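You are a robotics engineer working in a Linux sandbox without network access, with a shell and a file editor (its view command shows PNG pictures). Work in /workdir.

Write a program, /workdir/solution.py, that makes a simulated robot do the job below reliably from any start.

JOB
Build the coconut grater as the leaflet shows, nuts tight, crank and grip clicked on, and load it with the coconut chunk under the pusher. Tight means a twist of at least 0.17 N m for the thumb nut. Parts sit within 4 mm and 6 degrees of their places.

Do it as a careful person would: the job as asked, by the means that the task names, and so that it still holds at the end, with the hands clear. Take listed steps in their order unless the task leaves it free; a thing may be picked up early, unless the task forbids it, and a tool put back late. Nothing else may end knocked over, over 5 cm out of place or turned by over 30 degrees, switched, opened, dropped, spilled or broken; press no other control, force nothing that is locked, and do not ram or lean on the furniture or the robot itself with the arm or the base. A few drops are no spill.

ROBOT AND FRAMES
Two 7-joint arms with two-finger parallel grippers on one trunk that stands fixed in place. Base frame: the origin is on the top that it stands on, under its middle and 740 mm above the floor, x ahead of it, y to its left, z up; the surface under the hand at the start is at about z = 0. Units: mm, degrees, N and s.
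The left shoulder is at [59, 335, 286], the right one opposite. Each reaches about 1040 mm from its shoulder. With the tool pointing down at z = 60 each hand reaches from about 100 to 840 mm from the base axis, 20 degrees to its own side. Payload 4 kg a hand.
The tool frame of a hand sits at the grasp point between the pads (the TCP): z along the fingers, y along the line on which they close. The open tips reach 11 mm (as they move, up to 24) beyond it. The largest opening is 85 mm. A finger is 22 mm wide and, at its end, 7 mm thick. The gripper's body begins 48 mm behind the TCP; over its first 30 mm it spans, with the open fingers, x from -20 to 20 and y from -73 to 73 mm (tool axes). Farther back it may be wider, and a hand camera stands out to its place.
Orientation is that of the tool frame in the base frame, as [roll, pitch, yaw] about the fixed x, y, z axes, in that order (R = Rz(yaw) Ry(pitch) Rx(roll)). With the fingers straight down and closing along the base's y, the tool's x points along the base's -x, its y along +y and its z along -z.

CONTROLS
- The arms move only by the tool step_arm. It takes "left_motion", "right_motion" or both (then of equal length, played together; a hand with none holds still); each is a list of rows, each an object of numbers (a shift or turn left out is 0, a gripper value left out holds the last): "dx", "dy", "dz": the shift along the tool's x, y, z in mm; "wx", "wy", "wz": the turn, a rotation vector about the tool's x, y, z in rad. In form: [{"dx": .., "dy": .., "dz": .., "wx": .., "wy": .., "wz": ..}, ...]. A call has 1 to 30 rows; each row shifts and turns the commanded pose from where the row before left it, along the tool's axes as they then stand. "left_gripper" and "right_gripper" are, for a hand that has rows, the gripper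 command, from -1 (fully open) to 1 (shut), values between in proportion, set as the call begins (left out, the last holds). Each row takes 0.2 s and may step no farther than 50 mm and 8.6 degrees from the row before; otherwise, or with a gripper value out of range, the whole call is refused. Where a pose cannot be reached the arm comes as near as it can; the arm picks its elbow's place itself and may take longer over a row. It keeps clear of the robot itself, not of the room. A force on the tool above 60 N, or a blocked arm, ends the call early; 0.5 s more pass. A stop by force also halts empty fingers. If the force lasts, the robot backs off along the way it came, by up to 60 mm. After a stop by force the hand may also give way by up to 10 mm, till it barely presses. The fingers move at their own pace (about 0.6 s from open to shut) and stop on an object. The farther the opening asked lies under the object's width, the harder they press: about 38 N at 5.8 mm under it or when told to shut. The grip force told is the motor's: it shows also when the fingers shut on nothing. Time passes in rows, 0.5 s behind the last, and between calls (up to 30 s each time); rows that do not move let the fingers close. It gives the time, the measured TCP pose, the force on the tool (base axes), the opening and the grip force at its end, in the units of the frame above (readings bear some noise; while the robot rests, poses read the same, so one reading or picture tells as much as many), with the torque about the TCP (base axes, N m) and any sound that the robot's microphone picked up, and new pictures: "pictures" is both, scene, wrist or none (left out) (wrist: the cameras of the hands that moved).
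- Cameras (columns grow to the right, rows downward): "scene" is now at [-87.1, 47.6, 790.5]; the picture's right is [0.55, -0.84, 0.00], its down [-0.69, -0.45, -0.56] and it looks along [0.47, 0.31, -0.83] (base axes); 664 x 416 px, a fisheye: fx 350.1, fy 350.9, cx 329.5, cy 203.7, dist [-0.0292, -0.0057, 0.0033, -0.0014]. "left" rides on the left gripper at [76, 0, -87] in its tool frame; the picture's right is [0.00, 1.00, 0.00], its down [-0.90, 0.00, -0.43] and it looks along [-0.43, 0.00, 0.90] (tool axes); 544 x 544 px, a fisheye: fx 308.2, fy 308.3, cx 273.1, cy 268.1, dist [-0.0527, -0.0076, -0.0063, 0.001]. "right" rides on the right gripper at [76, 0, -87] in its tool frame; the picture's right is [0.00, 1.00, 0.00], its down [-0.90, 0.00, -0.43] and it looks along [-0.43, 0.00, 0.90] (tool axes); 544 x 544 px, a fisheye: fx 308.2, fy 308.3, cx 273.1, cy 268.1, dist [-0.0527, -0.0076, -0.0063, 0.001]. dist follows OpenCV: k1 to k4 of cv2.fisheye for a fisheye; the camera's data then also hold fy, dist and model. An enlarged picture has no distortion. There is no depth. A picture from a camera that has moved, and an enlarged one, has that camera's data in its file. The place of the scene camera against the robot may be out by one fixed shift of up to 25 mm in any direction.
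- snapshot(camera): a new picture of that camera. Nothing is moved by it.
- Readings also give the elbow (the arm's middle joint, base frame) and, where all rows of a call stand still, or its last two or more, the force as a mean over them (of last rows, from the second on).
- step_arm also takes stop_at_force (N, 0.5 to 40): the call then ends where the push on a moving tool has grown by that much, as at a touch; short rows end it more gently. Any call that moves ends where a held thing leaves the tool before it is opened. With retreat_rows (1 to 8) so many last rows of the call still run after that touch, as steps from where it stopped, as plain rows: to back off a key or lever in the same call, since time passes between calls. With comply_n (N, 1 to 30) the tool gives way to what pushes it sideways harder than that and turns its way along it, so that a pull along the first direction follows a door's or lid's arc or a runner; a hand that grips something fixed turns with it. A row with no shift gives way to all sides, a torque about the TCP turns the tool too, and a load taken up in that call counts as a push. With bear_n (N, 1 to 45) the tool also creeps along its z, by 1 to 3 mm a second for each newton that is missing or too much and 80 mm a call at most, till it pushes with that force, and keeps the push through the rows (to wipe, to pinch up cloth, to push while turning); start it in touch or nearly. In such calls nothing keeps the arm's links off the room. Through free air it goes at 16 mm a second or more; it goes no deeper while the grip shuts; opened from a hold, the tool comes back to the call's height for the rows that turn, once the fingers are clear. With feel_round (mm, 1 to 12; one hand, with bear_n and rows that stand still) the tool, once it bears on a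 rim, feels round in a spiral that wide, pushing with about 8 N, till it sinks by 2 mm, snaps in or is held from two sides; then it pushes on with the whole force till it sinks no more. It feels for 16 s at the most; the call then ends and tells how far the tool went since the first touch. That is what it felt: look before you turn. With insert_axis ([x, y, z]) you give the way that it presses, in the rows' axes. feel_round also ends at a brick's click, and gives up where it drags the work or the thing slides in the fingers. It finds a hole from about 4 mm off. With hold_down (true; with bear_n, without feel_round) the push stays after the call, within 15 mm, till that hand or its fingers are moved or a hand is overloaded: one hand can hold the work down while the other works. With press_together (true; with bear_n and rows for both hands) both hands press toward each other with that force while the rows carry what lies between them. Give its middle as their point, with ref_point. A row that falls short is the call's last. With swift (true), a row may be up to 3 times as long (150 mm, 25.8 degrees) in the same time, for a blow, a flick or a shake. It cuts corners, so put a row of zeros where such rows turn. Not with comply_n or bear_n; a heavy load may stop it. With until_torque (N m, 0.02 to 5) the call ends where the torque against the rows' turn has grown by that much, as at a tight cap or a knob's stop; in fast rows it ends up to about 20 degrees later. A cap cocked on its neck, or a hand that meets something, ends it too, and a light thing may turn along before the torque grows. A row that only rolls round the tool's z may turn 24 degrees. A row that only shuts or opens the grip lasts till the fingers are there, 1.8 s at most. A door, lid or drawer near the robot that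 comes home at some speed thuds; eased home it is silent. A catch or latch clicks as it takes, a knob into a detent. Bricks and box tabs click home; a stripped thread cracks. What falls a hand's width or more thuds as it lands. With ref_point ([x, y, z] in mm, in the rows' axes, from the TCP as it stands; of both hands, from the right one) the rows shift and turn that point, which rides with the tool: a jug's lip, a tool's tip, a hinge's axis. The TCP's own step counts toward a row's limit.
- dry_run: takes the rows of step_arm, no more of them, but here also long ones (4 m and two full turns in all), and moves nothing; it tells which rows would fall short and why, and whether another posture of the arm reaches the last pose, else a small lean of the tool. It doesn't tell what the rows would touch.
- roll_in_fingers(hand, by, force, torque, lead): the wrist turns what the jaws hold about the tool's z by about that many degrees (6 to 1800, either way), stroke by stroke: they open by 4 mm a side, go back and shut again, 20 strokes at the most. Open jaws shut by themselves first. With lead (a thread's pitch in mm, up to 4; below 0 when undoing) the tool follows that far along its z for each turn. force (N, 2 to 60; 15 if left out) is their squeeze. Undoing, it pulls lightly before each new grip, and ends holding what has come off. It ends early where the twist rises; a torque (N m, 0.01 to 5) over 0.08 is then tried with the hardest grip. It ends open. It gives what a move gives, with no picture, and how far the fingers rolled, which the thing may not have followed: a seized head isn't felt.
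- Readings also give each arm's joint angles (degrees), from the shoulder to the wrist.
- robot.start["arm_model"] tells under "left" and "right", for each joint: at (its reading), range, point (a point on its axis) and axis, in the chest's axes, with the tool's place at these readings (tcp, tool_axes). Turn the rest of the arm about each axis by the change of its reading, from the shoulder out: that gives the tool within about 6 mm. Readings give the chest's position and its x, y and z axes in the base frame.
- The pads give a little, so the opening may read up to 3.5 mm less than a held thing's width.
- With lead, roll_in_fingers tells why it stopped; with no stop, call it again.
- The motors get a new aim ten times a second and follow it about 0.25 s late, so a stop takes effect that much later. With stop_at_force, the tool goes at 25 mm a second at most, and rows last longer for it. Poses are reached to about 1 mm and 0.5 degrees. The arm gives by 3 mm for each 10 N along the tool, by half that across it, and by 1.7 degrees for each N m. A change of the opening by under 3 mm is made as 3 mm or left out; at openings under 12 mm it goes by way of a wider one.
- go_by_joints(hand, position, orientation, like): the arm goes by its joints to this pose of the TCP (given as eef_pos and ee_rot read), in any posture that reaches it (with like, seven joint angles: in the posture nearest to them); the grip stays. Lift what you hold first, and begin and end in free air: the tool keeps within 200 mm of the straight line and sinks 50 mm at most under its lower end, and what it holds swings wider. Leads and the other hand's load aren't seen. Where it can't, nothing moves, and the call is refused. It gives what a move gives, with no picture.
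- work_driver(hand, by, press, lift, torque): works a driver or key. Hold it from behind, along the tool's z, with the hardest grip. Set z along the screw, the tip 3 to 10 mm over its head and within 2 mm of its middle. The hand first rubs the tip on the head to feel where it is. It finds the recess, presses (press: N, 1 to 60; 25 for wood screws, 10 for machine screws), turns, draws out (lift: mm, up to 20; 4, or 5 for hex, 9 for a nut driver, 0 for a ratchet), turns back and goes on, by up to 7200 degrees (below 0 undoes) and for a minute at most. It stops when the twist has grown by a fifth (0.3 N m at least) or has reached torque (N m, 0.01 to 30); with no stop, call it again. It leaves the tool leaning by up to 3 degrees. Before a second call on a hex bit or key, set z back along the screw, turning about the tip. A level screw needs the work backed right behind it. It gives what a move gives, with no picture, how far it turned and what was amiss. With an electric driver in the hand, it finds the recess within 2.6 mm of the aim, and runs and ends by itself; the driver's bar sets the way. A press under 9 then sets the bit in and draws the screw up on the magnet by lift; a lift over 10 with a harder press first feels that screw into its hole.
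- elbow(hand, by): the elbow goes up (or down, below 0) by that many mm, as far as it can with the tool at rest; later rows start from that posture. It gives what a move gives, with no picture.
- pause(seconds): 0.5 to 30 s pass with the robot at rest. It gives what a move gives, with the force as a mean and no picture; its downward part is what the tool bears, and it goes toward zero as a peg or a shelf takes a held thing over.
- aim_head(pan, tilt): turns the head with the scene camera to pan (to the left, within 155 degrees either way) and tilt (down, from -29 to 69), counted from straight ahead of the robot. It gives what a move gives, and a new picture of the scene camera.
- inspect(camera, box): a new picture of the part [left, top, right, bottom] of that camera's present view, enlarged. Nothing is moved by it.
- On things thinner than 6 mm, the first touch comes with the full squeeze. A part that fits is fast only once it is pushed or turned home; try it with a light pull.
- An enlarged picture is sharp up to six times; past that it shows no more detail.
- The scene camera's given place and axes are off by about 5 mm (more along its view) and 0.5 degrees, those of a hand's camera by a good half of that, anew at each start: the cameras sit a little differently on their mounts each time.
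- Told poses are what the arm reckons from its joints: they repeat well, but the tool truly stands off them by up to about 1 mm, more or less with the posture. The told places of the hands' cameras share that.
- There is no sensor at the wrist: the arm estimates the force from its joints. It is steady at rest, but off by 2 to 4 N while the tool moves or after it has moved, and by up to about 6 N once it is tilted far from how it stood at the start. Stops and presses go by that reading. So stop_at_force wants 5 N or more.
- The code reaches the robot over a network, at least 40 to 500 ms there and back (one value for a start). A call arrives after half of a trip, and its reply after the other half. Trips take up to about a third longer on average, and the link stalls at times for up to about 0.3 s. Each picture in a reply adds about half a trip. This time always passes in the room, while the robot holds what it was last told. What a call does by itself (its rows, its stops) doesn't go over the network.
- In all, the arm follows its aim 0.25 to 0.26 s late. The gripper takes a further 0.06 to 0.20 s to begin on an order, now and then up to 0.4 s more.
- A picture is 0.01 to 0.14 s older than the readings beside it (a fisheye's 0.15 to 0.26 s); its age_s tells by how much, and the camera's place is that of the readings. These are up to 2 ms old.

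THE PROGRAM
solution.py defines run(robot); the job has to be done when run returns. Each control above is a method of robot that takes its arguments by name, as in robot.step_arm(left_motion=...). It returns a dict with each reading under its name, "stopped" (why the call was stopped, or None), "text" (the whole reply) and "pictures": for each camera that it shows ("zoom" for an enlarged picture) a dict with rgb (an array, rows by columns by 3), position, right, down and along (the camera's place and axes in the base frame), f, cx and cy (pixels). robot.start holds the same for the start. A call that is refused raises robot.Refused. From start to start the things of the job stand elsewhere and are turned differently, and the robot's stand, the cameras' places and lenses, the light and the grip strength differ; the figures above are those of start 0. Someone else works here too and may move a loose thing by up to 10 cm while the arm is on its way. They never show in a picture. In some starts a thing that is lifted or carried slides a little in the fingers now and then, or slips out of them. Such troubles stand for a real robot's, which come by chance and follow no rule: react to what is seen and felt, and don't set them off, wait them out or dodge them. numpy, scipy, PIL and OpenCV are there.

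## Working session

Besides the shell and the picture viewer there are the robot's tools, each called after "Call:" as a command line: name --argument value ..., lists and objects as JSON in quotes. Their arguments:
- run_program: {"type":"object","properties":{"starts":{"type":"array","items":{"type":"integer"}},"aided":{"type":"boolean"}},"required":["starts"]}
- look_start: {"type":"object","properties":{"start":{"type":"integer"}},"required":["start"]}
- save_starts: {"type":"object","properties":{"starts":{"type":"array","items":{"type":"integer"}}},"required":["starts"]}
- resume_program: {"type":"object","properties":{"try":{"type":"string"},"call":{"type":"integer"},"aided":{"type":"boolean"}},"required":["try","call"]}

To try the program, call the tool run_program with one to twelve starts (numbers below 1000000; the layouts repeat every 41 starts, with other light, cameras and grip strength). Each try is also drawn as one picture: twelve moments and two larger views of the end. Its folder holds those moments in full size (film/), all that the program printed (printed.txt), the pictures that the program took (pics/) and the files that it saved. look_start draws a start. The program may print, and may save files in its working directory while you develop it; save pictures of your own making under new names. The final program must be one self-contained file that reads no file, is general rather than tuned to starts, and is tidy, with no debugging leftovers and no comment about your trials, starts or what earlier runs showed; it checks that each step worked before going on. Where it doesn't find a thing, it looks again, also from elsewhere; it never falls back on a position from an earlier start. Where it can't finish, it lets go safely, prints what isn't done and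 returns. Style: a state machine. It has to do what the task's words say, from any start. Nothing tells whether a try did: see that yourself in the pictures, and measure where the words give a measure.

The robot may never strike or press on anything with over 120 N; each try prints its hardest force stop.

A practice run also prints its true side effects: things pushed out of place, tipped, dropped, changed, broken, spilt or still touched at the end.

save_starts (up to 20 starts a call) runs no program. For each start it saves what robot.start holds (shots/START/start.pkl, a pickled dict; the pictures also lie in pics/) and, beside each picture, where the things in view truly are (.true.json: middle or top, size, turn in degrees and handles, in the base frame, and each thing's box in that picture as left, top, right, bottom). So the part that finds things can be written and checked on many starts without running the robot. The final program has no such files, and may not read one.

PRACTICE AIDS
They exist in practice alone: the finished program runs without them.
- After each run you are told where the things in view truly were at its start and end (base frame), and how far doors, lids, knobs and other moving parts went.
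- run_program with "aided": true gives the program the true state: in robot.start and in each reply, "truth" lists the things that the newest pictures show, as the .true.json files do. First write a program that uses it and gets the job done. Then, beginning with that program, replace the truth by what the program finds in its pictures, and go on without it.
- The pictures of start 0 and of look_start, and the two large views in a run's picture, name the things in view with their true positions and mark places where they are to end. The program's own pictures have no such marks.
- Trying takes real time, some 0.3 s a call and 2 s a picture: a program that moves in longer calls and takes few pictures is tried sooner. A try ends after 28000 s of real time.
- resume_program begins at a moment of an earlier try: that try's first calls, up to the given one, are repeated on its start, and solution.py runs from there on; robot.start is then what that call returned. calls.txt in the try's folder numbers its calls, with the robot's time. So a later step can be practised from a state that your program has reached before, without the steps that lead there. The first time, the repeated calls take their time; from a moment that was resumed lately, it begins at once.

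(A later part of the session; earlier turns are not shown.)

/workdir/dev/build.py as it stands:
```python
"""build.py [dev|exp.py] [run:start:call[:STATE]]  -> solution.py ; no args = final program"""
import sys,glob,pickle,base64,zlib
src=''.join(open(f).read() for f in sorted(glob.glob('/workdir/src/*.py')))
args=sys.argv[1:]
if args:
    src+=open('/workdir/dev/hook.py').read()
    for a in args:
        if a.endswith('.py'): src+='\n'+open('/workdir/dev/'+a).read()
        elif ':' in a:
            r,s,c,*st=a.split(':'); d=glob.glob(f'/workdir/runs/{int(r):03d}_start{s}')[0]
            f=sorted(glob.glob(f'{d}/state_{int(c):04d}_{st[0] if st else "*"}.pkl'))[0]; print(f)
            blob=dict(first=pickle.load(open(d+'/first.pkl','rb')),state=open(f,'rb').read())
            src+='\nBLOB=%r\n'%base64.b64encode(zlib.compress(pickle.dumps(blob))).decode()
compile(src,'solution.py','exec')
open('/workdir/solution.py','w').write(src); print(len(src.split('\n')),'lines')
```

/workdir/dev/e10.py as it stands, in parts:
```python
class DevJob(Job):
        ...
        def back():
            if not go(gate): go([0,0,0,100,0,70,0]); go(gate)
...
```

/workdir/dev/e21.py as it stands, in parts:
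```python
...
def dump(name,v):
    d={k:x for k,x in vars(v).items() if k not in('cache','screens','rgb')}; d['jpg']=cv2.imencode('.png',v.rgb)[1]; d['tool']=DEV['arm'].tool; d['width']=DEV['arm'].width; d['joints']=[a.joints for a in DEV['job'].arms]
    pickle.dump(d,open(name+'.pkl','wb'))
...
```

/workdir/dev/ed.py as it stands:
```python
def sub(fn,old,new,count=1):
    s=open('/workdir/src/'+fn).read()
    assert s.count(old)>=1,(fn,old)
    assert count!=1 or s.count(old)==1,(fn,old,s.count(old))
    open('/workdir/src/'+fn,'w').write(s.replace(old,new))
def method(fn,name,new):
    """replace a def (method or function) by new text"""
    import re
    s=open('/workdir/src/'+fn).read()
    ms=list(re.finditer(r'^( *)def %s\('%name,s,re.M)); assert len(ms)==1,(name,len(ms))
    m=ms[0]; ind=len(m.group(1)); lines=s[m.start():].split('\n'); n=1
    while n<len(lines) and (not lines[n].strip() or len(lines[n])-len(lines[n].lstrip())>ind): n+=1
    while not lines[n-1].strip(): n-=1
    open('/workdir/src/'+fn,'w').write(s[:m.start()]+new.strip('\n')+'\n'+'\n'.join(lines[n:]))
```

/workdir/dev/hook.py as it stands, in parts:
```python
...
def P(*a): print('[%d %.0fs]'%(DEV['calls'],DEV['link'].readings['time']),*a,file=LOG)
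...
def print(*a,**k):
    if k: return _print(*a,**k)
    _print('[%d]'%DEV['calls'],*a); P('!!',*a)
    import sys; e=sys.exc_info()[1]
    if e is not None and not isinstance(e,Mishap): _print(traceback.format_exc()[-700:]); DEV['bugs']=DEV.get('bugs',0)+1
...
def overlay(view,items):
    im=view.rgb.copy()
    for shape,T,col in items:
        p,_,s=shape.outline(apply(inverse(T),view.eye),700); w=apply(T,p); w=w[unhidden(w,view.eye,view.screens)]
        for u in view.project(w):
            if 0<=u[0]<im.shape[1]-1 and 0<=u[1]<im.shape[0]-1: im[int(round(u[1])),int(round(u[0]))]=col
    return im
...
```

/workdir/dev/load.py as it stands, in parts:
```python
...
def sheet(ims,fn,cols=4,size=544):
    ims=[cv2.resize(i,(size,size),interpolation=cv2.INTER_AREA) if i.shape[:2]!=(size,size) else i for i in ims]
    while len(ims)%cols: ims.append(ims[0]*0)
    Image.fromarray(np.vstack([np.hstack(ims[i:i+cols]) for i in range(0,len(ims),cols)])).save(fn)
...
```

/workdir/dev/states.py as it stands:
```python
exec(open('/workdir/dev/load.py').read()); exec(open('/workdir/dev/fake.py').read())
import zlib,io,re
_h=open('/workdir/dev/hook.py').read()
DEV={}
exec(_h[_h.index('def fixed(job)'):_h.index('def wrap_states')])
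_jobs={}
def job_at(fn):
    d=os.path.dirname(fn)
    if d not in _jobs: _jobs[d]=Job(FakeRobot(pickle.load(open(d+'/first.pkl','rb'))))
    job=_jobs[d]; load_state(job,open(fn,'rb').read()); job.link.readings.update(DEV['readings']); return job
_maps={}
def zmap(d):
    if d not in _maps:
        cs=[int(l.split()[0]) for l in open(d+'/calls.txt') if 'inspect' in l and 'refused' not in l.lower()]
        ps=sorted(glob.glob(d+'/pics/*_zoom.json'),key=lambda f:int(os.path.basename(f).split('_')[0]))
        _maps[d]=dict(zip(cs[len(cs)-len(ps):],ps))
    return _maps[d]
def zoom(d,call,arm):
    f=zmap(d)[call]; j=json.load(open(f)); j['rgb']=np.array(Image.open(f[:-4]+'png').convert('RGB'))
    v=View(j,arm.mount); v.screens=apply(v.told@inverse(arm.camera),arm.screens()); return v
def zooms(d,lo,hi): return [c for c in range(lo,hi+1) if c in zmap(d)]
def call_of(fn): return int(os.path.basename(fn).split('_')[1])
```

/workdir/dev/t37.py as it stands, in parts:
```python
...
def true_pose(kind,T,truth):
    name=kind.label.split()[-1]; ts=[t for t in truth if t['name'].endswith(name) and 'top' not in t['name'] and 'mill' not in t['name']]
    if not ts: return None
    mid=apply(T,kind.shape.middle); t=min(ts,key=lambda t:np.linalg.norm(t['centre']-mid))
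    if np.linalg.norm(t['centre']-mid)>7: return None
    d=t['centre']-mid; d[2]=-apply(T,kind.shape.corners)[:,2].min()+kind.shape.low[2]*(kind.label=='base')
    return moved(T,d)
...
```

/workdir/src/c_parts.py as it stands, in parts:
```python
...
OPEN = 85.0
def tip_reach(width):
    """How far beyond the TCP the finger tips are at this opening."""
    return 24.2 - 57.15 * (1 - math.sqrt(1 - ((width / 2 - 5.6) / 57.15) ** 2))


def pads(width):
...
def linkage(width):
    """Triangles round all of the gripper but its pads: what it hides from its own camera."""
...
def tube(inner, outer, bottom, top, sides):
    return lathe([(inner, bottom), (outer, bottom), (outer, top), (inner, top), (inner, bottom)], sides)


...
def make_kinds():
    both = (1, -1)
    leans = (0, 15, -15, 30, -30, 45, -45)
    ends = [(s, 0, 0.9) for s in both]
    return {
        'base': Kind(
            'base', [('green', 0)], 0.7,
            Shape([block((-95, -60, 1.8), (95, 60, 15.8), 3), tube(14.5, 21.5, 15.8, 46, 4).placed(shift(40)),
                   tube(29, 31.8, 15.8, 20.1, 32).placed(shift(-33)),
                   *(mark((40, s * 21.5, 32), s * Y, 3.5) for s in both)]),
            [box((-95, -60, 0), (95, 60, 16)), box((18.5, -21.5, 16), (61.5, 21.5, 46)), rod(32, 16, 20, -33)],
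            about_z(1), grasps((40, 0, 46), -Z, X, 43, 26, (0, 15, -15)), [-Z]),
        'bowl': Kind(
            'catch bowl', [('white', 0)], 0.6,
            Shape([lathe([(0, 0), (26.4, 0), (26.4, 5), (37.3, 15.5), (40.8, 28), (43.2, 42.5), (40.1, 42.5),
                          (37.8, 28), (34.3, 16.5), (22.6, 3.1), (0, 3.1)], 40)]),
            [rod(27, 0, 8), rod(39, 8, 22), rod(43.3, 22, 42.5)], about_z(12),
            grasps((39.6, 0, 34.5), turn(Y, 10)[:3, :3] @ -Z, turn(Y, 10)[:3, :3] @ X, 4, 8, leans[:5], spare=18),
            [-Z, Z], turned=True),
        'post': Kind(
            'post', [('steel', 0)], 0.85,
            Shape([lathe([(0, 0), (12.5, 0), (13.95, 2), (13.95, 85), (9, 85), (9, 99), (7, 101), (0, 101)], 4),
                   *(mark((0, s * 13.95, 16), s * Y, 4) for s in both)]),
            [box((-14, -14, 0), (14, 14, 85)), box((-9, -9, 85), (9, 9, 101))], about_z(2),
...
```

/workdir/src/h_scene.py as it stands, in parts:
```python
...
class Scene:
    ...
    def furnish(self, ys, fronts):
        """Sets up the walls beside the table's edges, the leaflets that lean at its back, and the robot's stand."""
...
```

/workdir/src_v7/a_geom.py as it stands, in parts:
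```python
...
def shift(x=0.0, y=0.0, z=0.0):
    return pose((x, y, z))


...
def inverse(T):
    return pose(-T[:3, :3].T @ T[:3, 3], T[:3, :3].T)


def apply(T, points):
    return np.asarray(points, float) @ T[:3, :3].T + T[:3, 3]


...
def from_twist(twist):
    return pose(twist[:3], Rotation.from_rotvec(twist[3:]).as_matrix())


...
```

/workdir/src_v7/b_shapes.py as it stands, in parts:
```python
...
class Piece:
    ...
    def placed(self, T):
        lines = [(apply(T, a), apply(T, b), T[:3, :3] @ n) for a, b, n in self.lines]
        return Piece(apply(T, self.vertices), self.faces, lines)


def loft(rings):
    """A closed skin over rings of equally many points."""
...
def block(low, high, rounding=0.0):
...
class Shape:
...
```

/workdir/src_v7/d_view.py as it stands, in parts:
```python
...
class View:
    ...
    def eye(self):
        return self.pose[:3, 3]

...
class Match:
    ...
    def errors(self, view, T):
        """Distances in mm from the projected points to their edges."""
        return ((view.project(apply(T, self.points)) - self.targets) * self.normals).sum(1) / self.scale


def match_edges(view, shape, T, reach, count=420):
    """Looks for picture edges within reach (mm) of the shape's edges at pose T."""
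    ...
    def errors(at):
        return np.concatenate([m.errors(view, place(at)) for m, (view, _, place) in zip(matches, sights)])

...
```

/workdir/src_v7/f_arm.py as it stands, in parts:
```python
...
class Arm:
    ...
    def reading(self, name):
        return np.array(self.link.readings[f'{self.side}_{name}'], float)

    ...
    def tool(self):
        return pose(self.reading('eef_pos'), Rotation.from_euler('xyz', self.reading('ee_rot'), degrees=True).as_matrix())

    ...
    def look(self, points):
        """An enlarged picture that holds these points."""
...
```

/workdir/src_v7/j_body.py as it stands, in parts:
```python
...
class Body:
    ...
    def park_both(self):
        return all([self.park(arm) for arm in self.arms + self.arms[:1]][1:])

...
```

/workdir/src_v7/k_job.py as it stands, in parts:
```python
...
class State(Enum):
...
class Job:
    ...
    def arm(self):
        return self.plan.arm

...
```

View /workdir/pics/m_bowl2.jpg

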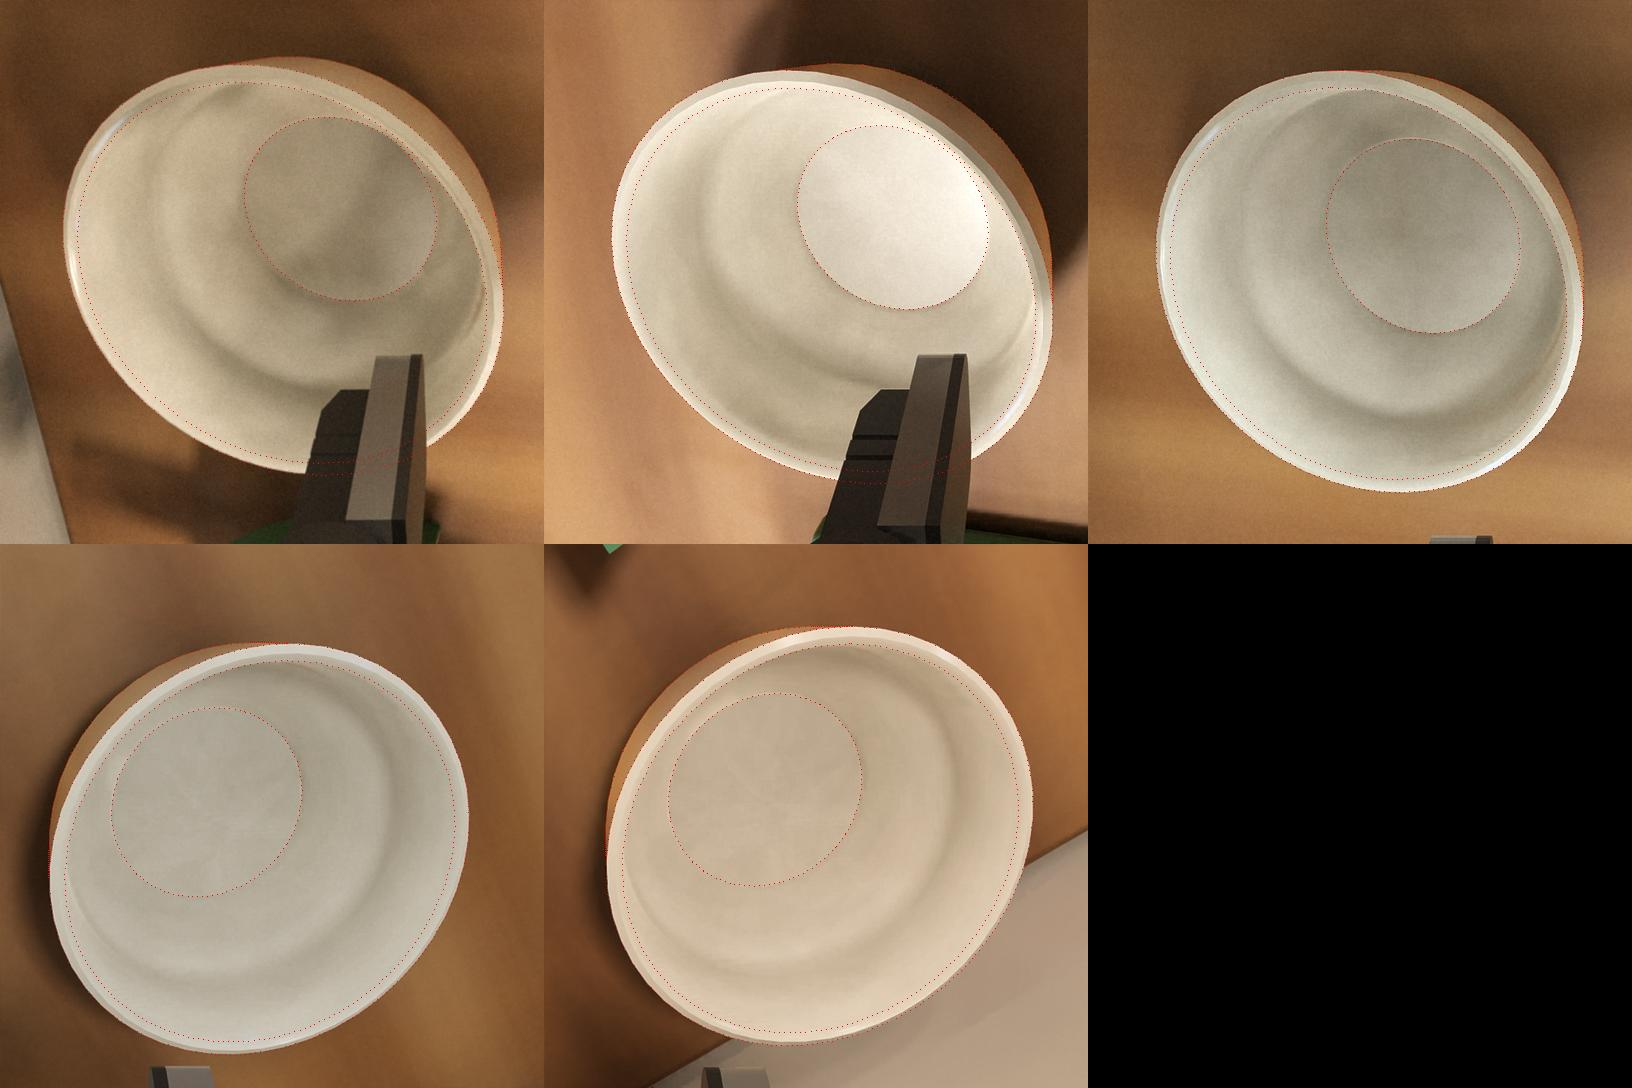

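```bash
cd /workdir && exec 2>&1; python3 - <<'E'
exec(open('/workdir/dev/ed.py').read())
sub('c_parts.py',"""Shape([block((-95, -60, 1.8), (95, 60, 15.8), 3), tube(14.5, 21.5, 15.8, 46, 4).placed(shift(40)),
                   tube(29, 31.8, 15.8, 20.1, 32).placed(shift(-33)),""","""Shape([replace(block((-95, -60, 0), (95, 60, 16), 3.8), lines=[]), tube(14.6, 21.5, 16, 46, 4).placed(shift(40)),
                   tube(29.1, 31.8, 16, 20, 32).placed(shift(-33)),""")
sub('c_parts.py',"""[(0, 0), (26.4, 0), (26.4, 5), (37.3, 15.5), (40.8, 28), (43.2, 42.5), (40.1, 42.5),
                          (37.8, 28), (34.3, 16.5), (22.6, 3.1), (0, 3.1)]""","""[(0, 0), (26.4, 0), (26.4, 5), (33, 10), (39, 20), (43.1, 42.7), (40, 42.7),
                          (36, 20.5), (30.5, 11.5), (22.4, 4.8), (0, 4.8)]""")
E
sed -i "s/+kind.shape.low\[2\]\*(kind.label=='base')//" dev/t37.py
export OMP_NUM_THREADS=1; (python3 dev/t37.py 3 5 6 8 10 & python3 dev/t37.py 11 13 14 15 22; wait) > /tmp/t37.txt; cut -c1-120 /tmp/t37.txt | head -8
cat > dev/t38.py <<'E'
# pad dimensions under truth-based mounts
exec(open('/workdir/dev/states.py').read())
M={}; [M.update(pickle.load(open(f,'rb'))) for f in glob.glob('/tmp/mounts_*.pkl')]
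items=[]
for (s,side),m in M.items():
    d=f'runs/045_start{s}'; job=job_at(sorted(glob.glob(d+'/state_*.pkl'))[0]); arm=job.arms[side=='right']
    z=sorted(zmap(d))[side=='right']; arm.mount=m; v=zoom(d,z,arm); T=v.told@inverse(arm.camera); v.screens=apply(T,linkage(85)); items.append([v,T,np.zeros(6)])
pickle.dump([({k:x for k,x in vars(v).items() if k!='cache'},T) for v,T,_ in items],open('/tmp/padviews.pkl','wb'))
def mk(D):
    width=85.1; tip=tip_reach(width)+D['dz']; w=D['w']; r=D['r']
    side=[(w,tip-D['len'])]+[(w-r+r*math.cos(a),tip-r+r*math.sin(a)) for a in np.linspace(0,np.pi/2,5)]
    side+=[(-x,z) for x,z in side[::-1]]; P=[]
    for sign in (1,-1):
        inner,outer=sign*(width/2+D['i']),sign*(width/2+D['o'])
        P.append(loft([[(0,inner,tip-15)]*len(side),[(x,inner,z) for x,z in side],[(x,outer,z) for x,z in side],[(0,outer,tip-15)]*len(side)]))
    return Shape(P)
D=dict(dz=0,w=11,r=5,len=37.5,i=0.2,o=6.85)
def carry(S,pts):
    a,b=S.ends[:,0],S.ends[:,1]; t=np.clip(((pts[:,None]-a)*(b-a)).sum(2)/np.maximum(S.lengths**2,1e-9),0,1)
    dist=np.linalg.norm(a+t[...,None]*(b-a)-pts[:,None],axis=2); k=dist.argmin(1); return k,t[np.arange(len(pts)),k][:,None]
for reach in (3,2,2,1.5,1.2,1,0.8,0.8):
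    S=mk(D); Sd={k:mk({**D,k:D[k]+0.01}) for k in D}; n=len(D); H=np.eye(n); g=np.zeros(n); back=[]; sc=[]
    for it in items:
        v,T0,x0=it; T=T0@from_twist(x0); m=match_edges(v,S,T,reach,500); e=m.errors(v,T); k,t=carry(S,m.points)
        Jp=np.stack([(m.errors(v,T0@from_twist(x0+tw))-e)/tw.sum() for tw in np.diag([.01]*3+[1e-4]*3)],1); Jd=[]
        for name,s in Sd.items():
            m.points=s.ends[k,0]+t*(s.ends[k,1]-s.ends[k,0]); Jd.append((m.errors(v,T)-e)/0.01)
        Jd=np.stack(Jd,1); w=m.weights/(1+(e/(0.35*reach))**2)**2/max(0.25*reach,0.3)**2*0.3; pr=np.diag(1/np.array([.4,.4,.4,.003,.003,.003])**2)
        A=Jp.T@(Jp*w[:,None])+pr; B=Jp.T@(Jd*w[:,None]); gp=Jp.T@(w*e)+pr@x0
        H+=Jd.T@(Jd*w[:,None])-B.T@np.linalg.solve(A,B); g+=Jd.T@(w*e)-B.T@np.linalg.solve(A,gp); back.append((A,B,gp)); sc.append((m.weights*(abs(e)<.5)).mean())
    x=-np.linalg.solve(H,g)
    for name,dx in zip(D,x): D[name]+=dx
    for it,(A,B,gp) in zip(items,back): it[2]=it[2]-np.linalg.solve(A,gp+B@x)
print({k:round(float(v),2) for k,v in D.items()},np.mean(sc)); X_=np.array([it[2] for it in items]); print(X_.mean(0),X_.std(0),np.degrees(X_[:,3:].mean(0)))
sheet([overlay(it[0],[(mk(D),it[1]@from_twist(it[2]))],2,(255,0,0)) for it in items[:2]],'pics/a.jpg',2,800)
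E
python3 dev/t38.py
```

```text
3 left 4 pads [-0.2 -0.5  0.3] [ 0.04 -0.01 -0.  ] truth [ 0.2 -1.1 -0.8] [ 0.33 -0.25 -0.04] sd [0.8 0.7 0.4] res [0.2 
3 right 24 pads [-0.8  1.1  1.1] [0.01 0.09 0.15] truth [-1.2  1.1  0.2] [0.15 0.07 0.08] sd [0.4 0.3 0.2] res [0.3 0.4 
11 left 27 pads [0.7 0.3 0.5] [ 0.01 -0.03 -0.07] truth [ 0.3 -0.2 -0.8] [0.01 0.   0.06] sd [0.4 0.3 0.2] res [0.3 0.4 
11 right 6 pads [-0.6  3.4  3.9] [-0.06 -0.06 -0.08] truth [0.6 1.4 3.7] [-0.58 -0.29 -0.33] sd [1.  0.6 0.4] res [0.3 0
5 left 16 pads [ 2.4 -0.5  1.3] [0.04 0.03 0.01] truth [ 1.9 -0.9  0.4] [ 0.21 -0.06  0.03] sd [0.6 0.4 0.2] res [0.3 0.
5 right 10 pads [1.  0.7 2.8] [0.02 0.1  0.13] truth [ 0.3 -2.   2.7] [-0.51  0.24  0.12] sd [0.6 0.5 0.3] res [0.5 0.5 
13 left 26 pads [-0.4  0.1  4.6] [ 0.02 -0.02 -0.04] truth [-0.7 -0.7  4.1] [-0.31 -0.14 -0.  ] sd [0.5 0.3 0.2] res [0.
13 right 9 pads [2.  3.2 0.9] [-0.04  0.08 -0.01] truth [ 0.8  3.2 -0.9] [0.05 0.21 0.29] sd [0.6 0.5 0.3] res [0.5 0.6 
{'dz': 2.02, 'w': 11.84, 'r': 8.45, 'len': 37.76, 'i': 1.25, 'o': 6.88} 0.9043356
[-0.   -0.26 -0.    0.   -0.    0.  ] [0.5  0.55 0.37 0.   0.   0.  ] [ 0.07 -0.04  0.02]
```

View /workdir/pics/a.jpg

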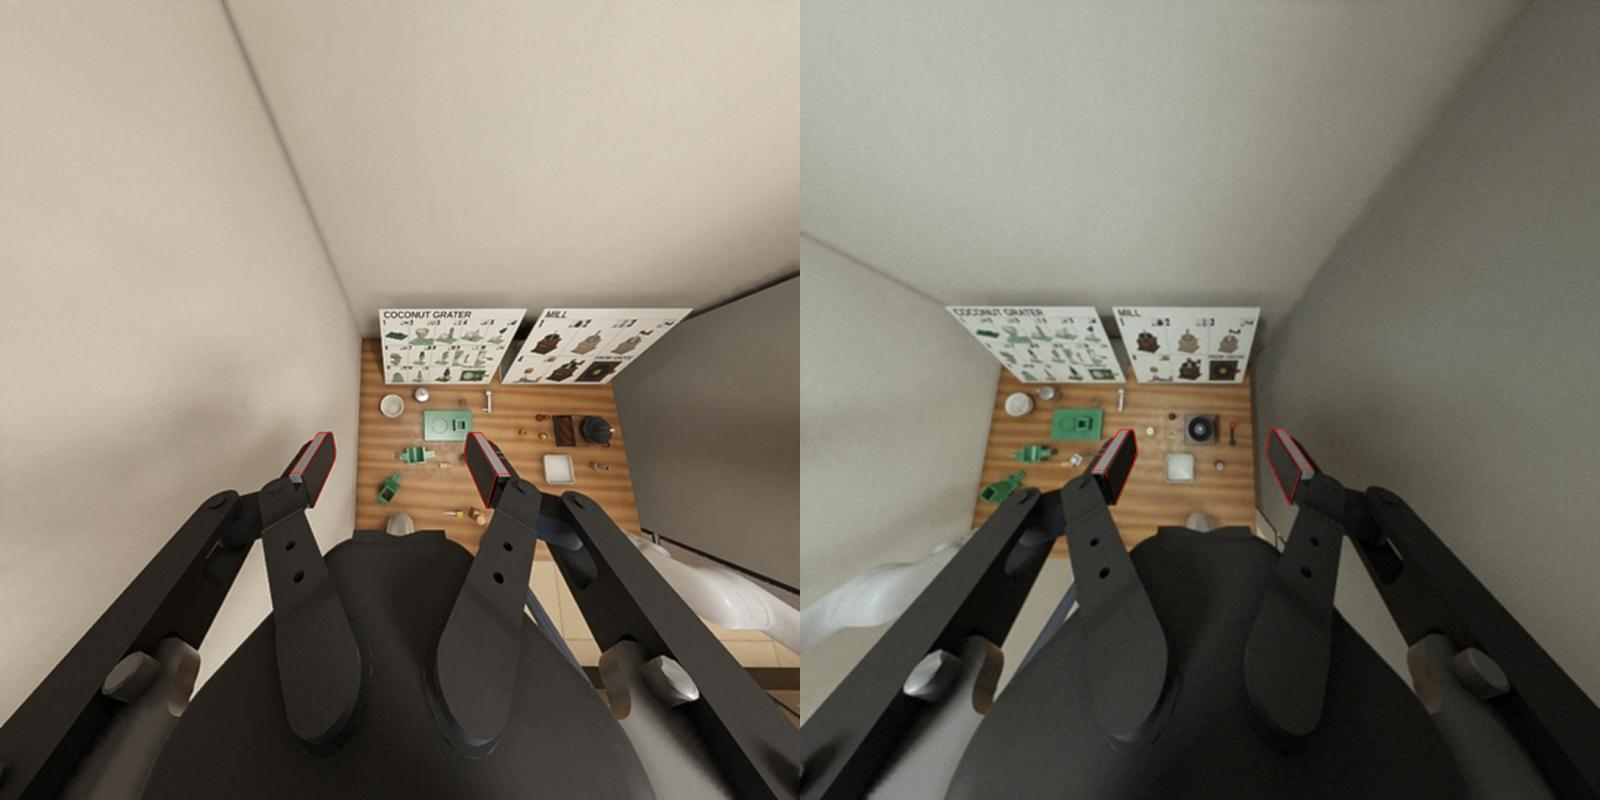

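```bash
cd /workdir && cat > dev/e25.py <<'E'
class DevJob(Job):
    def start(self):
        ys = [arm.tool[1, 3] for arm in self.arms]
        self.scene.furnish(np.linspace(min(-425, ys[1] - 90), max(442, ys[0] + 90), 6), np.full(6, 490.0))
        self.body.park_both(); out={}
        for arm in self.arms:
            vs=[arm.look(apply(arm.tool,p.vertices)) for p in pads(OPEN)]
            out[arm.side]=([{k:x for k,x in vars(v).items() if k!='cache'} for v in vs],arm.tool,float(arm.reading('grip_width')))
        pickle.dump(out,open('pads.pkl','wb'))
        return State.DONE
E
python3 dev/build.py dev e25.py
```

```text
2887 lines
```

Call:
run_program --starts '[3,5,6,8,10,11,13,14,15,22]'

```text
start 3: the program ran to its end; ended at 22 s after 10 calls; force stops 0; side effects: none; picture: runs/047_start3/film.png
truly, at the start (base frame, mm): green grater base middle [420.0, 145.0, 23.0], turned -90.0 degrees; white catch bowl middle [493.0, 361.0, 21.0], turned -124.0 degrees; square post middle [298.0, 88.0, 51.0], turned -118.0 degrees; lock pin middle [106.0, 143.0, 9.0], turned -3.0 degrees; drum cradle middle [311.0, 272.0, 35.0], turned -175.0 degrees; grater drum middle [534.0, 248.0, 46.0], turned 112.0 degrees; feed hood middle [189.0, 371.0, 39.0], turned 55.0 degrees; coconut chunk middle [512.0, 83.0, 12.0], turned 102.0 degrees; wooden pusher middle [107.0, 62.0, 35.0], turned 68.0 degrees; thumb nut middle [292.0, 33.0, 12.0], turned 71.0 degrees; thumb nut middle [393.0, -141.0, 12.0], turned 166.0 degrees; grater crank middle [516.0, -9.0, 11.0], turned 177.0 degrees; crank grip middle [271.0, 160.0, 11.0], turned 88.0 degrees; coconut grater leaflet middle [684.0, 180.0, 133.0], turned -90.0 degrees; rusty cone middle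 [450.0, -220.0, 26.0], turned -90.0 degrees; brass top nut middle [380.0, -220.0, 11.0], turned -90.0 degrees
truly, at the end (base frame, mm): green grater base middle [420.0, 145.0, 23.0], turned -90.0 degrees; white catch bowl middle [493.0, 361.0, 21.0], turned -124.0 degrees; square post middle [298.0, 88.0, 51.0], turned -118.0 degrees; lock pin middle [106.0, 143.0, 9.0], turned -3.0 degrees; drum cradle middle [311.0, 272.0, 35.0], turned -175.0 degrees; grater drum middle [534.0, 248.0, 46.0], turned 112.0 degrees; feed hood middle [189.0, 371.0, 39.0], turned 55.0 degrees; coconut chunk middle [512.0, 83.0, 12.0], turned 102.0 degrees; wooden pusher middle [107.0, 62.0, 35.0], turned 68.0 degrees; thumb nut middle [292.0, 33.0, 12.0], turned 71.0 degrees; thumb nut middle [393.0, -141.0, 12.0], turned 166.0 degrees; grater crank middle [516.0, -9.0, 11.0], turned 177.0 degrees; crank grip middle [271.0, 160.0, 11.0], turned 88.0 degrees
[10] Not done: catch bowl, post, lock pin, drum cradle, grater drum, feed hood, thumb nut, thumb nut, crank, crank grip, coconut chunk, pusher

start 5: the program ran to its end; ended at 19 s after 9 calls; force stops 0; side effects: none; picture: runs/047_start5/film.png
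truly, at the start (base frame, mm): green grater base middle [420.0, 195.0, 23.0], turned -90.0 degrees; white catch bowl middle [487.0, 361.0, 21.0], turned 21.0 degrees; square post middle [405.0, 502.0, 51.0], turned -56.0 degrees; lock pin middle [301.0, 124.0, 9.0], turned -173.0 degrees; drum cradle middle [190.0, 253.0, 35.0], turned -67.0 degrees; grater drum middle [516.0, -3.0, 46.0], turned 48.0 degrees; feed hood middle [291.0, 453.0, 39.0], turned 58.0 degrees; coconut chunk middle [202.0, -18.0, 12.0], turned 89.0 degrees; wooden pusher middle [307.0, -49.0, 35.0], turned -53.0 degrees; thumb nut middle [140.0, 14.0, 12.0], turned 165.0 degrees; thumb nut middle [394.0, 36.0, 12.0], turned -42.0 degrees; grater crank middle [279.0, 26.0, 11.0], turned -156.0 degrees; crank grip middle [524.0, 218.0, 11.0], turned -145.0 degrees; brass top nut middle [380.0, -170.0, 11.0], turned -90.0 degrees; rusty cone middle [450.0, -170.0, 26.0], turned -90.0 degrees; scrap tin middle [260.0, -205.0, 11.0], turned -90.0 degrees
truly, at the end (base frame, mm): green grater base middle [420.0, 195.0, 23.0], turned -90.0 degrees; white catch bowl middle [487.0, 361.0, 21.0], turned 21.0 degrees; square post middle [405.0, 502.0, 51.0], turned -56.0 degrees; lock pin middle [301.0, 124.0, 9.0], turned -173.0 degrees; drum cradle middle [190.0, 253.0, 35.0], turned -67.0 degrees; grater drum middle [516.0, -3.0, 46.0], turned 48.0 degrees; feed hood middle [291.0, 453.0, 39.0], turned 58.0 degrees; coconut chunk middle [202.0, -18.0, 12.0], turned 89.0 degrees; wooden pusher middle [307.0, -49.0, 35.0], turned -53.0 degrees; thumb nut middle [140.0, 14.0, 12.0], turned 165.0 degrees; thumb nut middle [394.0, 36.0, 12.0], turned -42.0 degrees; grater crank middle [279.0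, 26.0, 11.0], turned -156.0 degrees; crank grip middle [524.0, 218.0, 11.0], turned -145.0 degrees
[9] Not done: catch bowl, post, lock pin, drum cradle, grater drum, feed hood, thumb nut, thumb nut, crank, crank grip, coconut chunk, pusher

start 6: the program ran to its end; ended at 21 s after 10 calls; force stops 0; side effects: none; picture: runs/047_start6/film.png
truly, at the start (base frame, mm): green grater base middle [482.0, 176.0, 23.0], turned -87.0 degrees; white catch bowl middle [434.0, 438.0, 21.0], turned -84.0 degrees; square post middle [322.0, 195.0, 51.0], turned 164.0 degrees; lock pin middle [240.0, 60.0, 9.0], turned 45.0 degrees; drum cradle middle [413.0, 336.0, 35.0], turned -86.0 degrees; grater drum middle [533.0, -13.0, 46.0], turned -34.0 degrees; feed hood middle [192.0, 428.0, 39.0], turned 64.0 degrees; coconut chunk middle [381.0, 31.0, 12.0], turned -48.0 degrees; wooden pusher middle [315.0, 85.0, 35.0], turned 164.0 degrees; thumb nut middle [179.0, 188.0, 12.0], turned 164.0 degrees; thumb nut middle [237.0, -80.0, 12.0], turned 52.0 degrees; grater crank middle [456.0, -69.0, 11.0], turned -99.0 degrees; crank grip middle [379.0, -104.0, 11.0], turned -162.0 degrees; rusty cone middle [450.0, -220.0, 26.0], turned -90.0 degrees; brass top nut middle [380.0, -220.0, 11.0], turned -90.0 degrees; scrap tin middle [260.0, -255.0, 11.0], turned -90.0 degrees
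truly, at the end (base frame, mm): green grater base middle [482.0, 176.0, 23.0], turned -87.0 degrees; white catch bowl middle [434.0, 438.0, 21.0], turned -84.0 degrees; square post middle [322.0, 195.0, 51.0], turned 164.0 degrees; lock pin middle [240.0, 60.0, 9.0], turned 45.0 degrees; drum cradle middle [413.0, 336.0, 35.0], turned -86.0 degrees; grater drum middle [533.0, -13.0, 46.0], turned -34.0 degrees; feed hood middle [192.0, 428.0, 39.0], turned 64.0 degrees; coconut chunk middle [381.0, 31.0, 12.0], turned -48.0 degrees; wooden pusher middle [315.0, 85.0, 35.0], turned 164.0 degrees; thumb nut middle [179.0, 188.0, 12.0], turned 164.0 degrees; thumb nut middle [237.0, -80.0, 12.0], turned 52.0 degrees; grater crank middle [456.0, -69.0, 11.0], turned -99.0 degrees; crank grip middle [379.0, -104.0, 11.0], turned -162.0 degrees
[10] Not done: catch bowl, post, lock pin, drum cradle, grater drum, feed hood, thumb nut, thumb nut, crank, crank grip, coconut chunk, pusher

start 8: the program ran to its end; ended at 22 s after 13 calls; force stops 0; side effects: none; picture: runs/047_start8/film.png
truly, at the start (base frame, mm): green grater base middle [420.0, 145.0, 23.0], turned -90.0 degrees; white catch bowl middle [469.0, 405.0, 21.0], turned -120.0 degrees; square post middle [462.0, -20.0, 51.0], turned -162.0 degrees; lock pin middle [533.0, 126.0, 9.0], turned 145.0 degrees; drum cradle middle [107.0, 108.0, 35.0], turned -31.0 degrees; grater drum middle [258.0, 169.0, 46.0], turned 100.0 degrees; feed hood middle [264.0, 398.0, 39.0], turned -48.0 degrees; coconut chunk middle [248.0, -90.0, 12.0], turned -131.0 degrees; wooden pusher middle [342.0, -12.0, 35.0], turned -44.0 degrees; thumb nut middle [129.0, -20.0, 12.0], turned -110.0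 degrees; thumb nut middle [304.0, 260.0, 12.0], turned -108.0 degrees; grater crank middle [448.0, -96.0, 11.0], turned -21.0 degrees; crank grip middle [181.0, -87.0, 11.0], turned 120.0 degrees; rusty cone middle [450.0, -220.0, 26.0], turned -90.0 degrees; brass top nut middle [380.0, -220.0, 11.0], turned -90.0 degrees; coconut grater leaflet middle [677.0, 160.0, 133.0], turned -90.0 degrees
truly, at the end (base frame, mm): green grater base middle [420.0, 145.0, 23.0], turned -90.0 degrees; white catch bowl middle [469.0, 405.0, 21.0], turned -120.0 degrees; square post middle [462.0, -20.0, 51.0], turned -162.0 degrees; lock pin middle [533.0, 126.0, 9.0], turned 145.0 degrees; drum cradle middle [107.0, 108.0, 35.0], turned -31.0 degrees; grater drum middle [258.0, 169.0, 46.0], turned 100.0 degrees; feed hood middle [264.0, 398.0, 39.0], turned -48.0 degrees; coconut chunk middle [248.0, -90.0, 12.0], turned -131.0 degrees; wooden pusher middle [342.0, -12.0, 35.0], turned -44.0 degrees; thumb nut middle [129.0, -20.0, 12.0], turned -110.0 degrees; thumb nut middle [304.0, 260.0, 12.0], turned -108.0 degrees; grater crank middle [448.0, -96.0, 11.0], turned -21.0 degrees; crank grip middle [181.0, -87.0, 11.0], turned 120.0 degrees
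[13] Not done: catch bowl, post, lock pin, drum cradle, grater drum, feed hood, thumb nut, thumb nut, crank, crank grip, coconut chunk, pusher

start 10: the program ran to its end; ended at 22 s after 9 calls; force stops 0; side effects: none; picture: runs/047_start10/film.png
truly, at the start (base frame, mm): green grater base middle [426.0, 280.0, 23.0], turned -79.0 degrees; white catch bowl middle [485.0, 497.0, 21.0], turned -174.0 degrees; square post middle [465.0, 94.0, 51.0], turned -87.0 degrees; lock pin middle [405.0, 53.0, 9.0], turned -11.0 degrees; drum cradle middle [380.0, 497.0, 35.0], turned -12.0 degrees; grater drum middle [137.0, 175.0, 46.0], turned -163.0 degrees; feed hood middle [185.0, 485.0, 39.0], turned 124.0 degrees; coconut chunk middle [367.0, 142.0, 12.0], turned -164.0 degrees; wooden pusher middle [239.0, 57.0, 35.0], turned 124.0 degrees; thumb nut middle [278.0, 130.0, 12.0], turned -86.0 degrees; thumb nut middle [473.0, 38.0, 12.0], turned -58.0 degrees; grater crank middle [240.0, 241.0, 11.0], turned -45.0 degrees; crank grip middle [323.0, 65.0, 11.0], turned -130.0 degrees; brass top nut middle [380.0, -120.0, 11.0], turned -90.0 degrees; rusty cone middle [450.0, -120.0, 26.0], turned -90.0 degrees; scrap tin middle [260.0, -155.0, 11.0], turned -90.0 degrees
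truly, at the end (base frame, mm): green grater base middle [426.0, 280.0, 23.0], turned -79.0 degrees; white catch bowl middle [485.0, 497.0, 21.0], turned -174.0 degrees; square post middle [465.0, 94.0, 51.0], turned -87.0 degrees; lock pin middle [405.0, 53.0, 9.0], turned -11.0 degrees; drum cradle middle [380.0, 497.0, 35.0], turned -12.0 degrees; grater drum middle [137.0, 175.0, 46.0], turned -163.0 degrees; feed hood middle [185.0, 485.0, 39.0], turned 124.0 degrees; coconut chunk middle [367.0, 142.0, 12.0], turned -164.0 degrees; wooden pusher middle [239.0, 57.0, 35.0], turned 124.0 degrees; thumb nut middle [278.0, 130.0, 12.0], turned -86.0 degrees; thumb nut middle [473.0, 38.0, 12.0], turned -58.0 degrees; grater crank middle [240.0, 241.0, 11.0], turned -45.0 degrees; crank grip middle [323.0, 65.0, 11.0], turned -130.0 degrees
[9] Not done: catch bowl, post, lock pin, drum cradle, grater drum, feed hood, thumb nut, thumb nut, crank, crank grip, coconut chunk, pusher

start 11: the program ran to its end; ended at 19 s after 9 calls; force stops 0; side effects: none; picture: runs/047_start11/film.png
truly, at the start (base frame, mm): green grater base middle [370.0, 295.0, 23.0], turned -90.0 degrees; white catch bowl middle [428.0, 513.0, 21.0], turned 169.0 degrees; square post middle [228.0, 320.0, 51.0], turned -179.0 degrees; lock pin middle [481.0, 369.0, 9.0], turned 151.0 degrees; drum cradle middle [216.0, 407.0, 35.0], turned -82.0 degrees; grater drum middle [134.0, 57.0, 46.0], turned 88.0 degrees; feed hood middle [253.0, 537.0, 39.0], turned 97.0 degrees; coconut chunk middle [161.0, 235.0, 12.0], turned 76.0 degrees; wooden pusher middle [242.0, 90.0, 35.0], turned 59.0 degrees; thumb nut middle [483.0, 297.0, 12.0], turned 128.0 degrees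; thumb nut middle [214.0, 24.0, 12.0], turned 3.0 degrees; grater crank middle [442.0, 92.0, 11.0], turned 176.0 degrees; crank grip middle [492.0, 160.0, 11.0], turned 149.0 degrees; rusty cone middle [400.0, -70.0, 26.0], turned -90.0 degrees; brass top nut middle [330.0, -70.0, 11.0], turned -90.0 degrees; pimento mill middle [350.0, -180.0, 81.0], turned -90.0 degrees
truly, at the end (base frame, mm): green grater base middle [370.0, 295.0, 23.0], turned -90.0 degrees; white catch bowl middle [428.0, 513.0, 21.0], turned 169.0 degrees; square post middle [228.0, 320.0, 51.0], turned -179.0 degrees; lock pin middle [481.0, 369.0, 9.0], turned 151.0 degrees; drum cradle middle [216.0, 407.0, 35.0], turned -82.0 degrees; grater drum middle [134.0, 57.0, 46.0], turned 88.0 degrees; feed hood middle [253.0, 537.0, 39.0], turned 97.0 degrees; coconut chunk middle [161.0, 235.0, 12.0], turned 76.0 degrees; wooden pusher middle [242.0, 90.0, 35.0], turned 59.0 degrees; thumb nut middle [483.0, 297.0, 12.0], turned 128.0 degrees; thumb nut middle [214.0, 24.0, 12.0], turned 3.0 degrees; grater crank middle [442.0, 92.0, 11.0], turned 176.0 degrees; crank grip middle [492.0, 160.0, 11.0], turned 149.0 degrees
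[9] Not done: catch bowl, post, lock pin, drum cradle, grater drum, feed hood, thumb nut, thumb nut, crank, crank grip, coconut chunk, pusher

start 13: the program ran to its end; ended at 21 s after 9 calls; force stops 0; side effects: none; picture: runs/047_start13/film.png
truly, at the start (base frame, mm): green grater base middle [446.0, 331.0, 23.0], turned -91.0 degrees; white catch bowl middle [415.0, 515.0, 21.0], turned -169.0 degrees; square post middle [526.0, 466.0, 51.0], turned 96.0 degrees; lock pin middle [361.0, 27.0, 9.0], turned -163.0 degrees; drum cradle middle [125.0, 470.0, 35.0], turned 28.0 degrees; grater drum middle [502.0, 116.0, 46.0], turned -81.0 degrees; feed hood middle [188.0, 277.0, 39.0], turned 137.0 degrees; coconut chunk middle [420.0, 177.0, 12.0], turned 54.0 degrees; wooden pusher middle [219.0, 93.0, 35.0], turned 175.0 degrees; thumb nut middle [145.0, 104.0, 12.0], turned -134.0 degrees; thumb nut middle [477.0, 195.0, 12.0], turned -132.0 degrees; grater crank middle [467.0, 10.0, 11.0], turned 69.0 degrees; crank grip middle [546.0, 232.0, 11.0], turned -78.0 degrees; coconut grater leaflet middle [684.0, 330.0, 133.0], turned -90.0 degrees; rusty cone middle [450.0, -70.0, 26.0], turned -90.0 degrees; brass top nut middle [380.0, -70.0, 11.0], turned -90.0 degrees
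truly, at the end (base frame, mm): green grater base middle [446.0, 331.0, 23.0], turned -91.0 degrees; white catch bowl middle [415.0, 515.0, 21.0], turned -169.0 degrees; square post middle [526.0, 466.0, 51.0], turned 96.0 degrees; lock pin middle [361.0, 27.0, 9.0], turned -163.0 degrees; drum cradle middle [125.0, 470.0, 35.0], turned 28.0 degrees; grater drum middle [502.0, 116.0, 46.0], turned -81.0 degrees; feed hood middle [188.0, 277.0, 39.0], turned 137.0 degrees; coconut chunk middle [420.0, 177.0, 12.0], turned 54.0 degrees; wooden pusher middle [219.0, 93.0, 35.0], turned 175.0 degrees; thumb nut middle [145.0, 104.0, 12.0], turned -134.0 degrees; thumb nut middle [477.0, 195.0, 12.0], turned -132.0 degrees; grater crank middle [467.0, 10.0, 11.0], turned 69.0 degrees; crank grip middle [546.0, 232.0, 11.0], turned -78.0 degrees
[9] Not done: catch bowl, post, lock pin, drum cradle, grater drum, feed hood, thumb nut, thumb nut, crank, crank grip, coconut chunk, pusher

start 14: the program ran to its end; ended at 18 s after 11 calls; force stops 0; side effects: none; picture: runs/047_start14/film.png
truly, at the start (base frame, mm): green grater base middle [451.0, 205.0, 23.0], turned -15.0 degrees; white catch bowl middle [429.0, 404.0, 21.0], turned -21.0 degrees; square post middle [525.0, 85.0, 51.0], turned -96.0 degrees; lock pin middle [180.0, 46.0, 9.0], turned 23.0 degrees; drum cradle middle [169.0, 196.0, 35.0], turned -104.0 degrees; grater drum middle [451.0, 62.0, 46.0], turned 173.0 degrees; feed hood middle [183.0, 346.0, 39.0], turned -11.0 degrees; coconut chunk middle [319.0, 455.0, 12.0], turned 173.0 degrees; wooden pusher middle [340.0, -1.0, 35.0], turned 19.0 degrees; thumb nut middle [312.0, 213.0, 12.0], turned -152.0 degrees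; thumb nut middle [399.0, -19.0, 12.0], turned -156.0 degrees; grater crank middle [304.0, -122.0, 11.0], turned -161.0 degrees; crank grip middle [477.0, -140.0, 11.0], turned 173.0 degrees; rusty cone middle [450.0, -220.0, 26.0], turned -90.0 degrees; brass top nut middle [380.0, -220.0, 11.0], turned -90.0 degrees; coconut grater leaflet middle [684.0, 180.0, 133.0], turned -90.0 degrees
truly, at the end (base frame, mm): green grater base middle [451.0, 205.0, 23.0], turned -15.0 degrees; white catch bowl middle [429.0, 404.0, 21.0], turned -21.0 degrees; square post middle [525.0, 85.0, 51.0], turned -96.0 degrees; lock pin middle [180.0, 46.0, 9.0], turned 23.0 degrees; drum cradle middle [169.0, 196.0, 35.0], turned -104.0 degrees; grater drum middle [451.0, 62.0, 46.0], turned 173.0 degrees; feed hood middle [183.0, 346.0, 39.0], turned -11.0 degrees; coconut chunk middle [319.0, 455.0, 12.0], turned 173.0 degrees; wooden pusher middle [340.0, -1.0, 35.0], turned 19.0 degrees; thumb nut middle [312.0, 213.0, 12.0], turned -152.0 degrees; thumb nut middle [399.0, -19.0, 12.0], turned -156.0 degrees; grater crank middle [304.0, -122.0, 11.0], turned -161.0 degrees; crank grip middle [477.0, -140.0, 11.0], turned 173.0 degrees
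[11] Not done: catch bowl, post, lock pin, drum cradle, grater drum, feed hood, thumb nut, thumb nut, crank, crank grip, coconut chunk, pusher

start 15: the program ran to its end; ended at 20 s after 11 calls; force stops 0; side effects: none; picture: runs/047_start15/film.png
truly, at the start (base frame, mm): green grater base middle [405.0, 133.0, 23.0], turned -86.0 degrees; white catch bowl middle [462.0, 335.0, 21.0], turned -58.0 degrees; square post middle [288.0, 136.0, 51.0], turned -49.0 degrees; lock pin middle [177.0, 186.0, 9.0], turned 132.0 degrees; drum cradle middle [314.0, 320.0, 35.0], turned -93.0 degrees; grater drum middle [434.0, -35.0, 46.0], turned 68.0 degrees; feed hood middle [197.0, 429.0, 39.0], turned 118.0 degrees; coconut chunk middle [244.0, 216.0, 12.0], turned -85.0 degrees; wooden pusher middle [249.0, -51.0, 35.0], turned 8.0 degrees; thumb nut middle [124.0, -48.0, 12.0], turned -126.0 degrees; thumb nut middle [420.0, -145.0, 12.0], turned -175.0 degrees; grater crank middle [107.0, 188.0, 11.0], turned -94.0 degrees; crank grip middle [301.0, 8.0, 11.0], turned -89.0 degrees; rusty cone middle [450.0, -220.0, 26.0], turned -90.0 degrees; brass top nut middle [380.0, -220.0, 11.0], turned -90.0 degrees; scrap tin middle [260.0, -255.0, 11.0], turned -90.0 degrees
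truly, at the end (base frame, mm): green grater base middle [405.0, 133.0, 23.0], turned -86.0 degrees; white catch bowl middle [462.0, 335.0, 21.0], turned -58.0 degrees; square post middle [288.0, 136.0, 51.0], turned -49.0 degrees; lock pin middle [177.0, 186.0, 9.0], turned 132.0 degrees; drum cradle middle [314.0, 320.0, 35.0], turned -93.0 degrees; grater drum middle [434.0, -35.0, 46.0], turned 68.0 degrees; feed hood middle [197.0, 429.0, 39.0], turned 118.0 degrees; coconut chunk middle [244.0, 216.0, 12.0], turned -85.0 degrees; wooden pusher middle [249.0, -51.0, 35.0], turned 8.0 degrees; thumb nut middle [124.0, -48.0, 12.0], turned -126.0 degrees; thumb nut middle [420.0, -145.0, 12.0], turned -175.0 degrees; grater crank middle [107.0, 188.0, 11.0], turned -94.0 degrees; crank grip middle [301.0, 8.0, 11.0], turned -89.0 degrees
[11] Not done: catch bowl, post, lock pin, drum cradle, grater drum, feed hood, thumb nut, thumb nut, crank, crank grip, coconut chunk, pusher

start 22: the program ran to its end; ended at 21 s after 9 calls; force stops 0; side effects: none; picture: runs/047_start22/film.png
truly, at the start (base frame, mm): green grater base middle [438.0, 191.0, 23.0], turned -105.0 degrees; white catch bowl middle [453.0, 472.0, 21.0], turned 97.0 degrees; square post middle [471.0, 383.0, 51.0], turned 94.0 degrees; lock pin middle [75.0, 101.0, 9.0], turned 34.0 degrees; drum cradle middle [240.0, 286.0, 35.0], turned -88.0 degrees; grater drum middle [354.0, 0.0, 46.0], turned -135.0 degrees; feed hood middle [284.0, 428.0, 39.0], turned 94.0 degrees; coconut chunk middle [524.0, 385.0, 12.0], turned -177.0 degrees; wooden pusher middle [416.0, -78.0, 35.0], turned 90.0 degrees; thumb nut middle [323.0, 169.0, 12.0], turned 108.0 degrees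; thumb nut middle [428.0, -8.0, 12.0], turned 4.0 degrees; grater crank middle [252.0, 178.0, 11.0], turned 93.0 degrees; crank grip middle [176.0, 175.0, 11.0], turned 32.0 degrees; rusty cone middle [450.0, -170.0, 26.0], turned -90.0 degrees; brass top nut middle [380.0, -170.0, 11.0], turned -90.0 degrees; scrap tin middle [260.0, -205.0, 11.0], turned -90.0 degrees
truly, at the end (base frame, mm): green grater base middle [438.0, 191.0, 23.0], turned -105.0 degrees; white catch bowl middle [453.0, 472.0, 21.0], turned 97.0 degrees; square post middle [471.0, 383.0, 51.0], turned 94.0 degrees; lock pin middle [75.0, 101.0, 9.0], turned 34.0 degrees; drum cradle middle [240.0, 286.0, 35.0], turned -88.0 degrees; grater drum middle [354.0, 0.0, 46.0], turned -135.0 degrees; feed hood middle [284.0, 428.0, 39.0], turned 94.0 degrees; coconut chunk middle [524.0, 385.0, 12.0], turned -177.0 degrees; wooden pusher middle [416.0, -78.0, 35.0], turned 90.0 degrees; thumb nut middle [323.0, 169.0, 12.0], turned 108.0 degrees; thumb nut middle [428.0, -8.0, 12.0], turned 4.0 degrees; grater crank middle [252.0, 178.0, 11.0], turned 93.0 degrees; crank grip middle [176.0, 175.0, 11.0], turned 32.0 degrees
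[9] Not done: catch bowl, post, lock pin, drum cradle, grater drum, feed hood, thumb nut, thumb nut, crank, crank grip, coconut chunk, pusher
```

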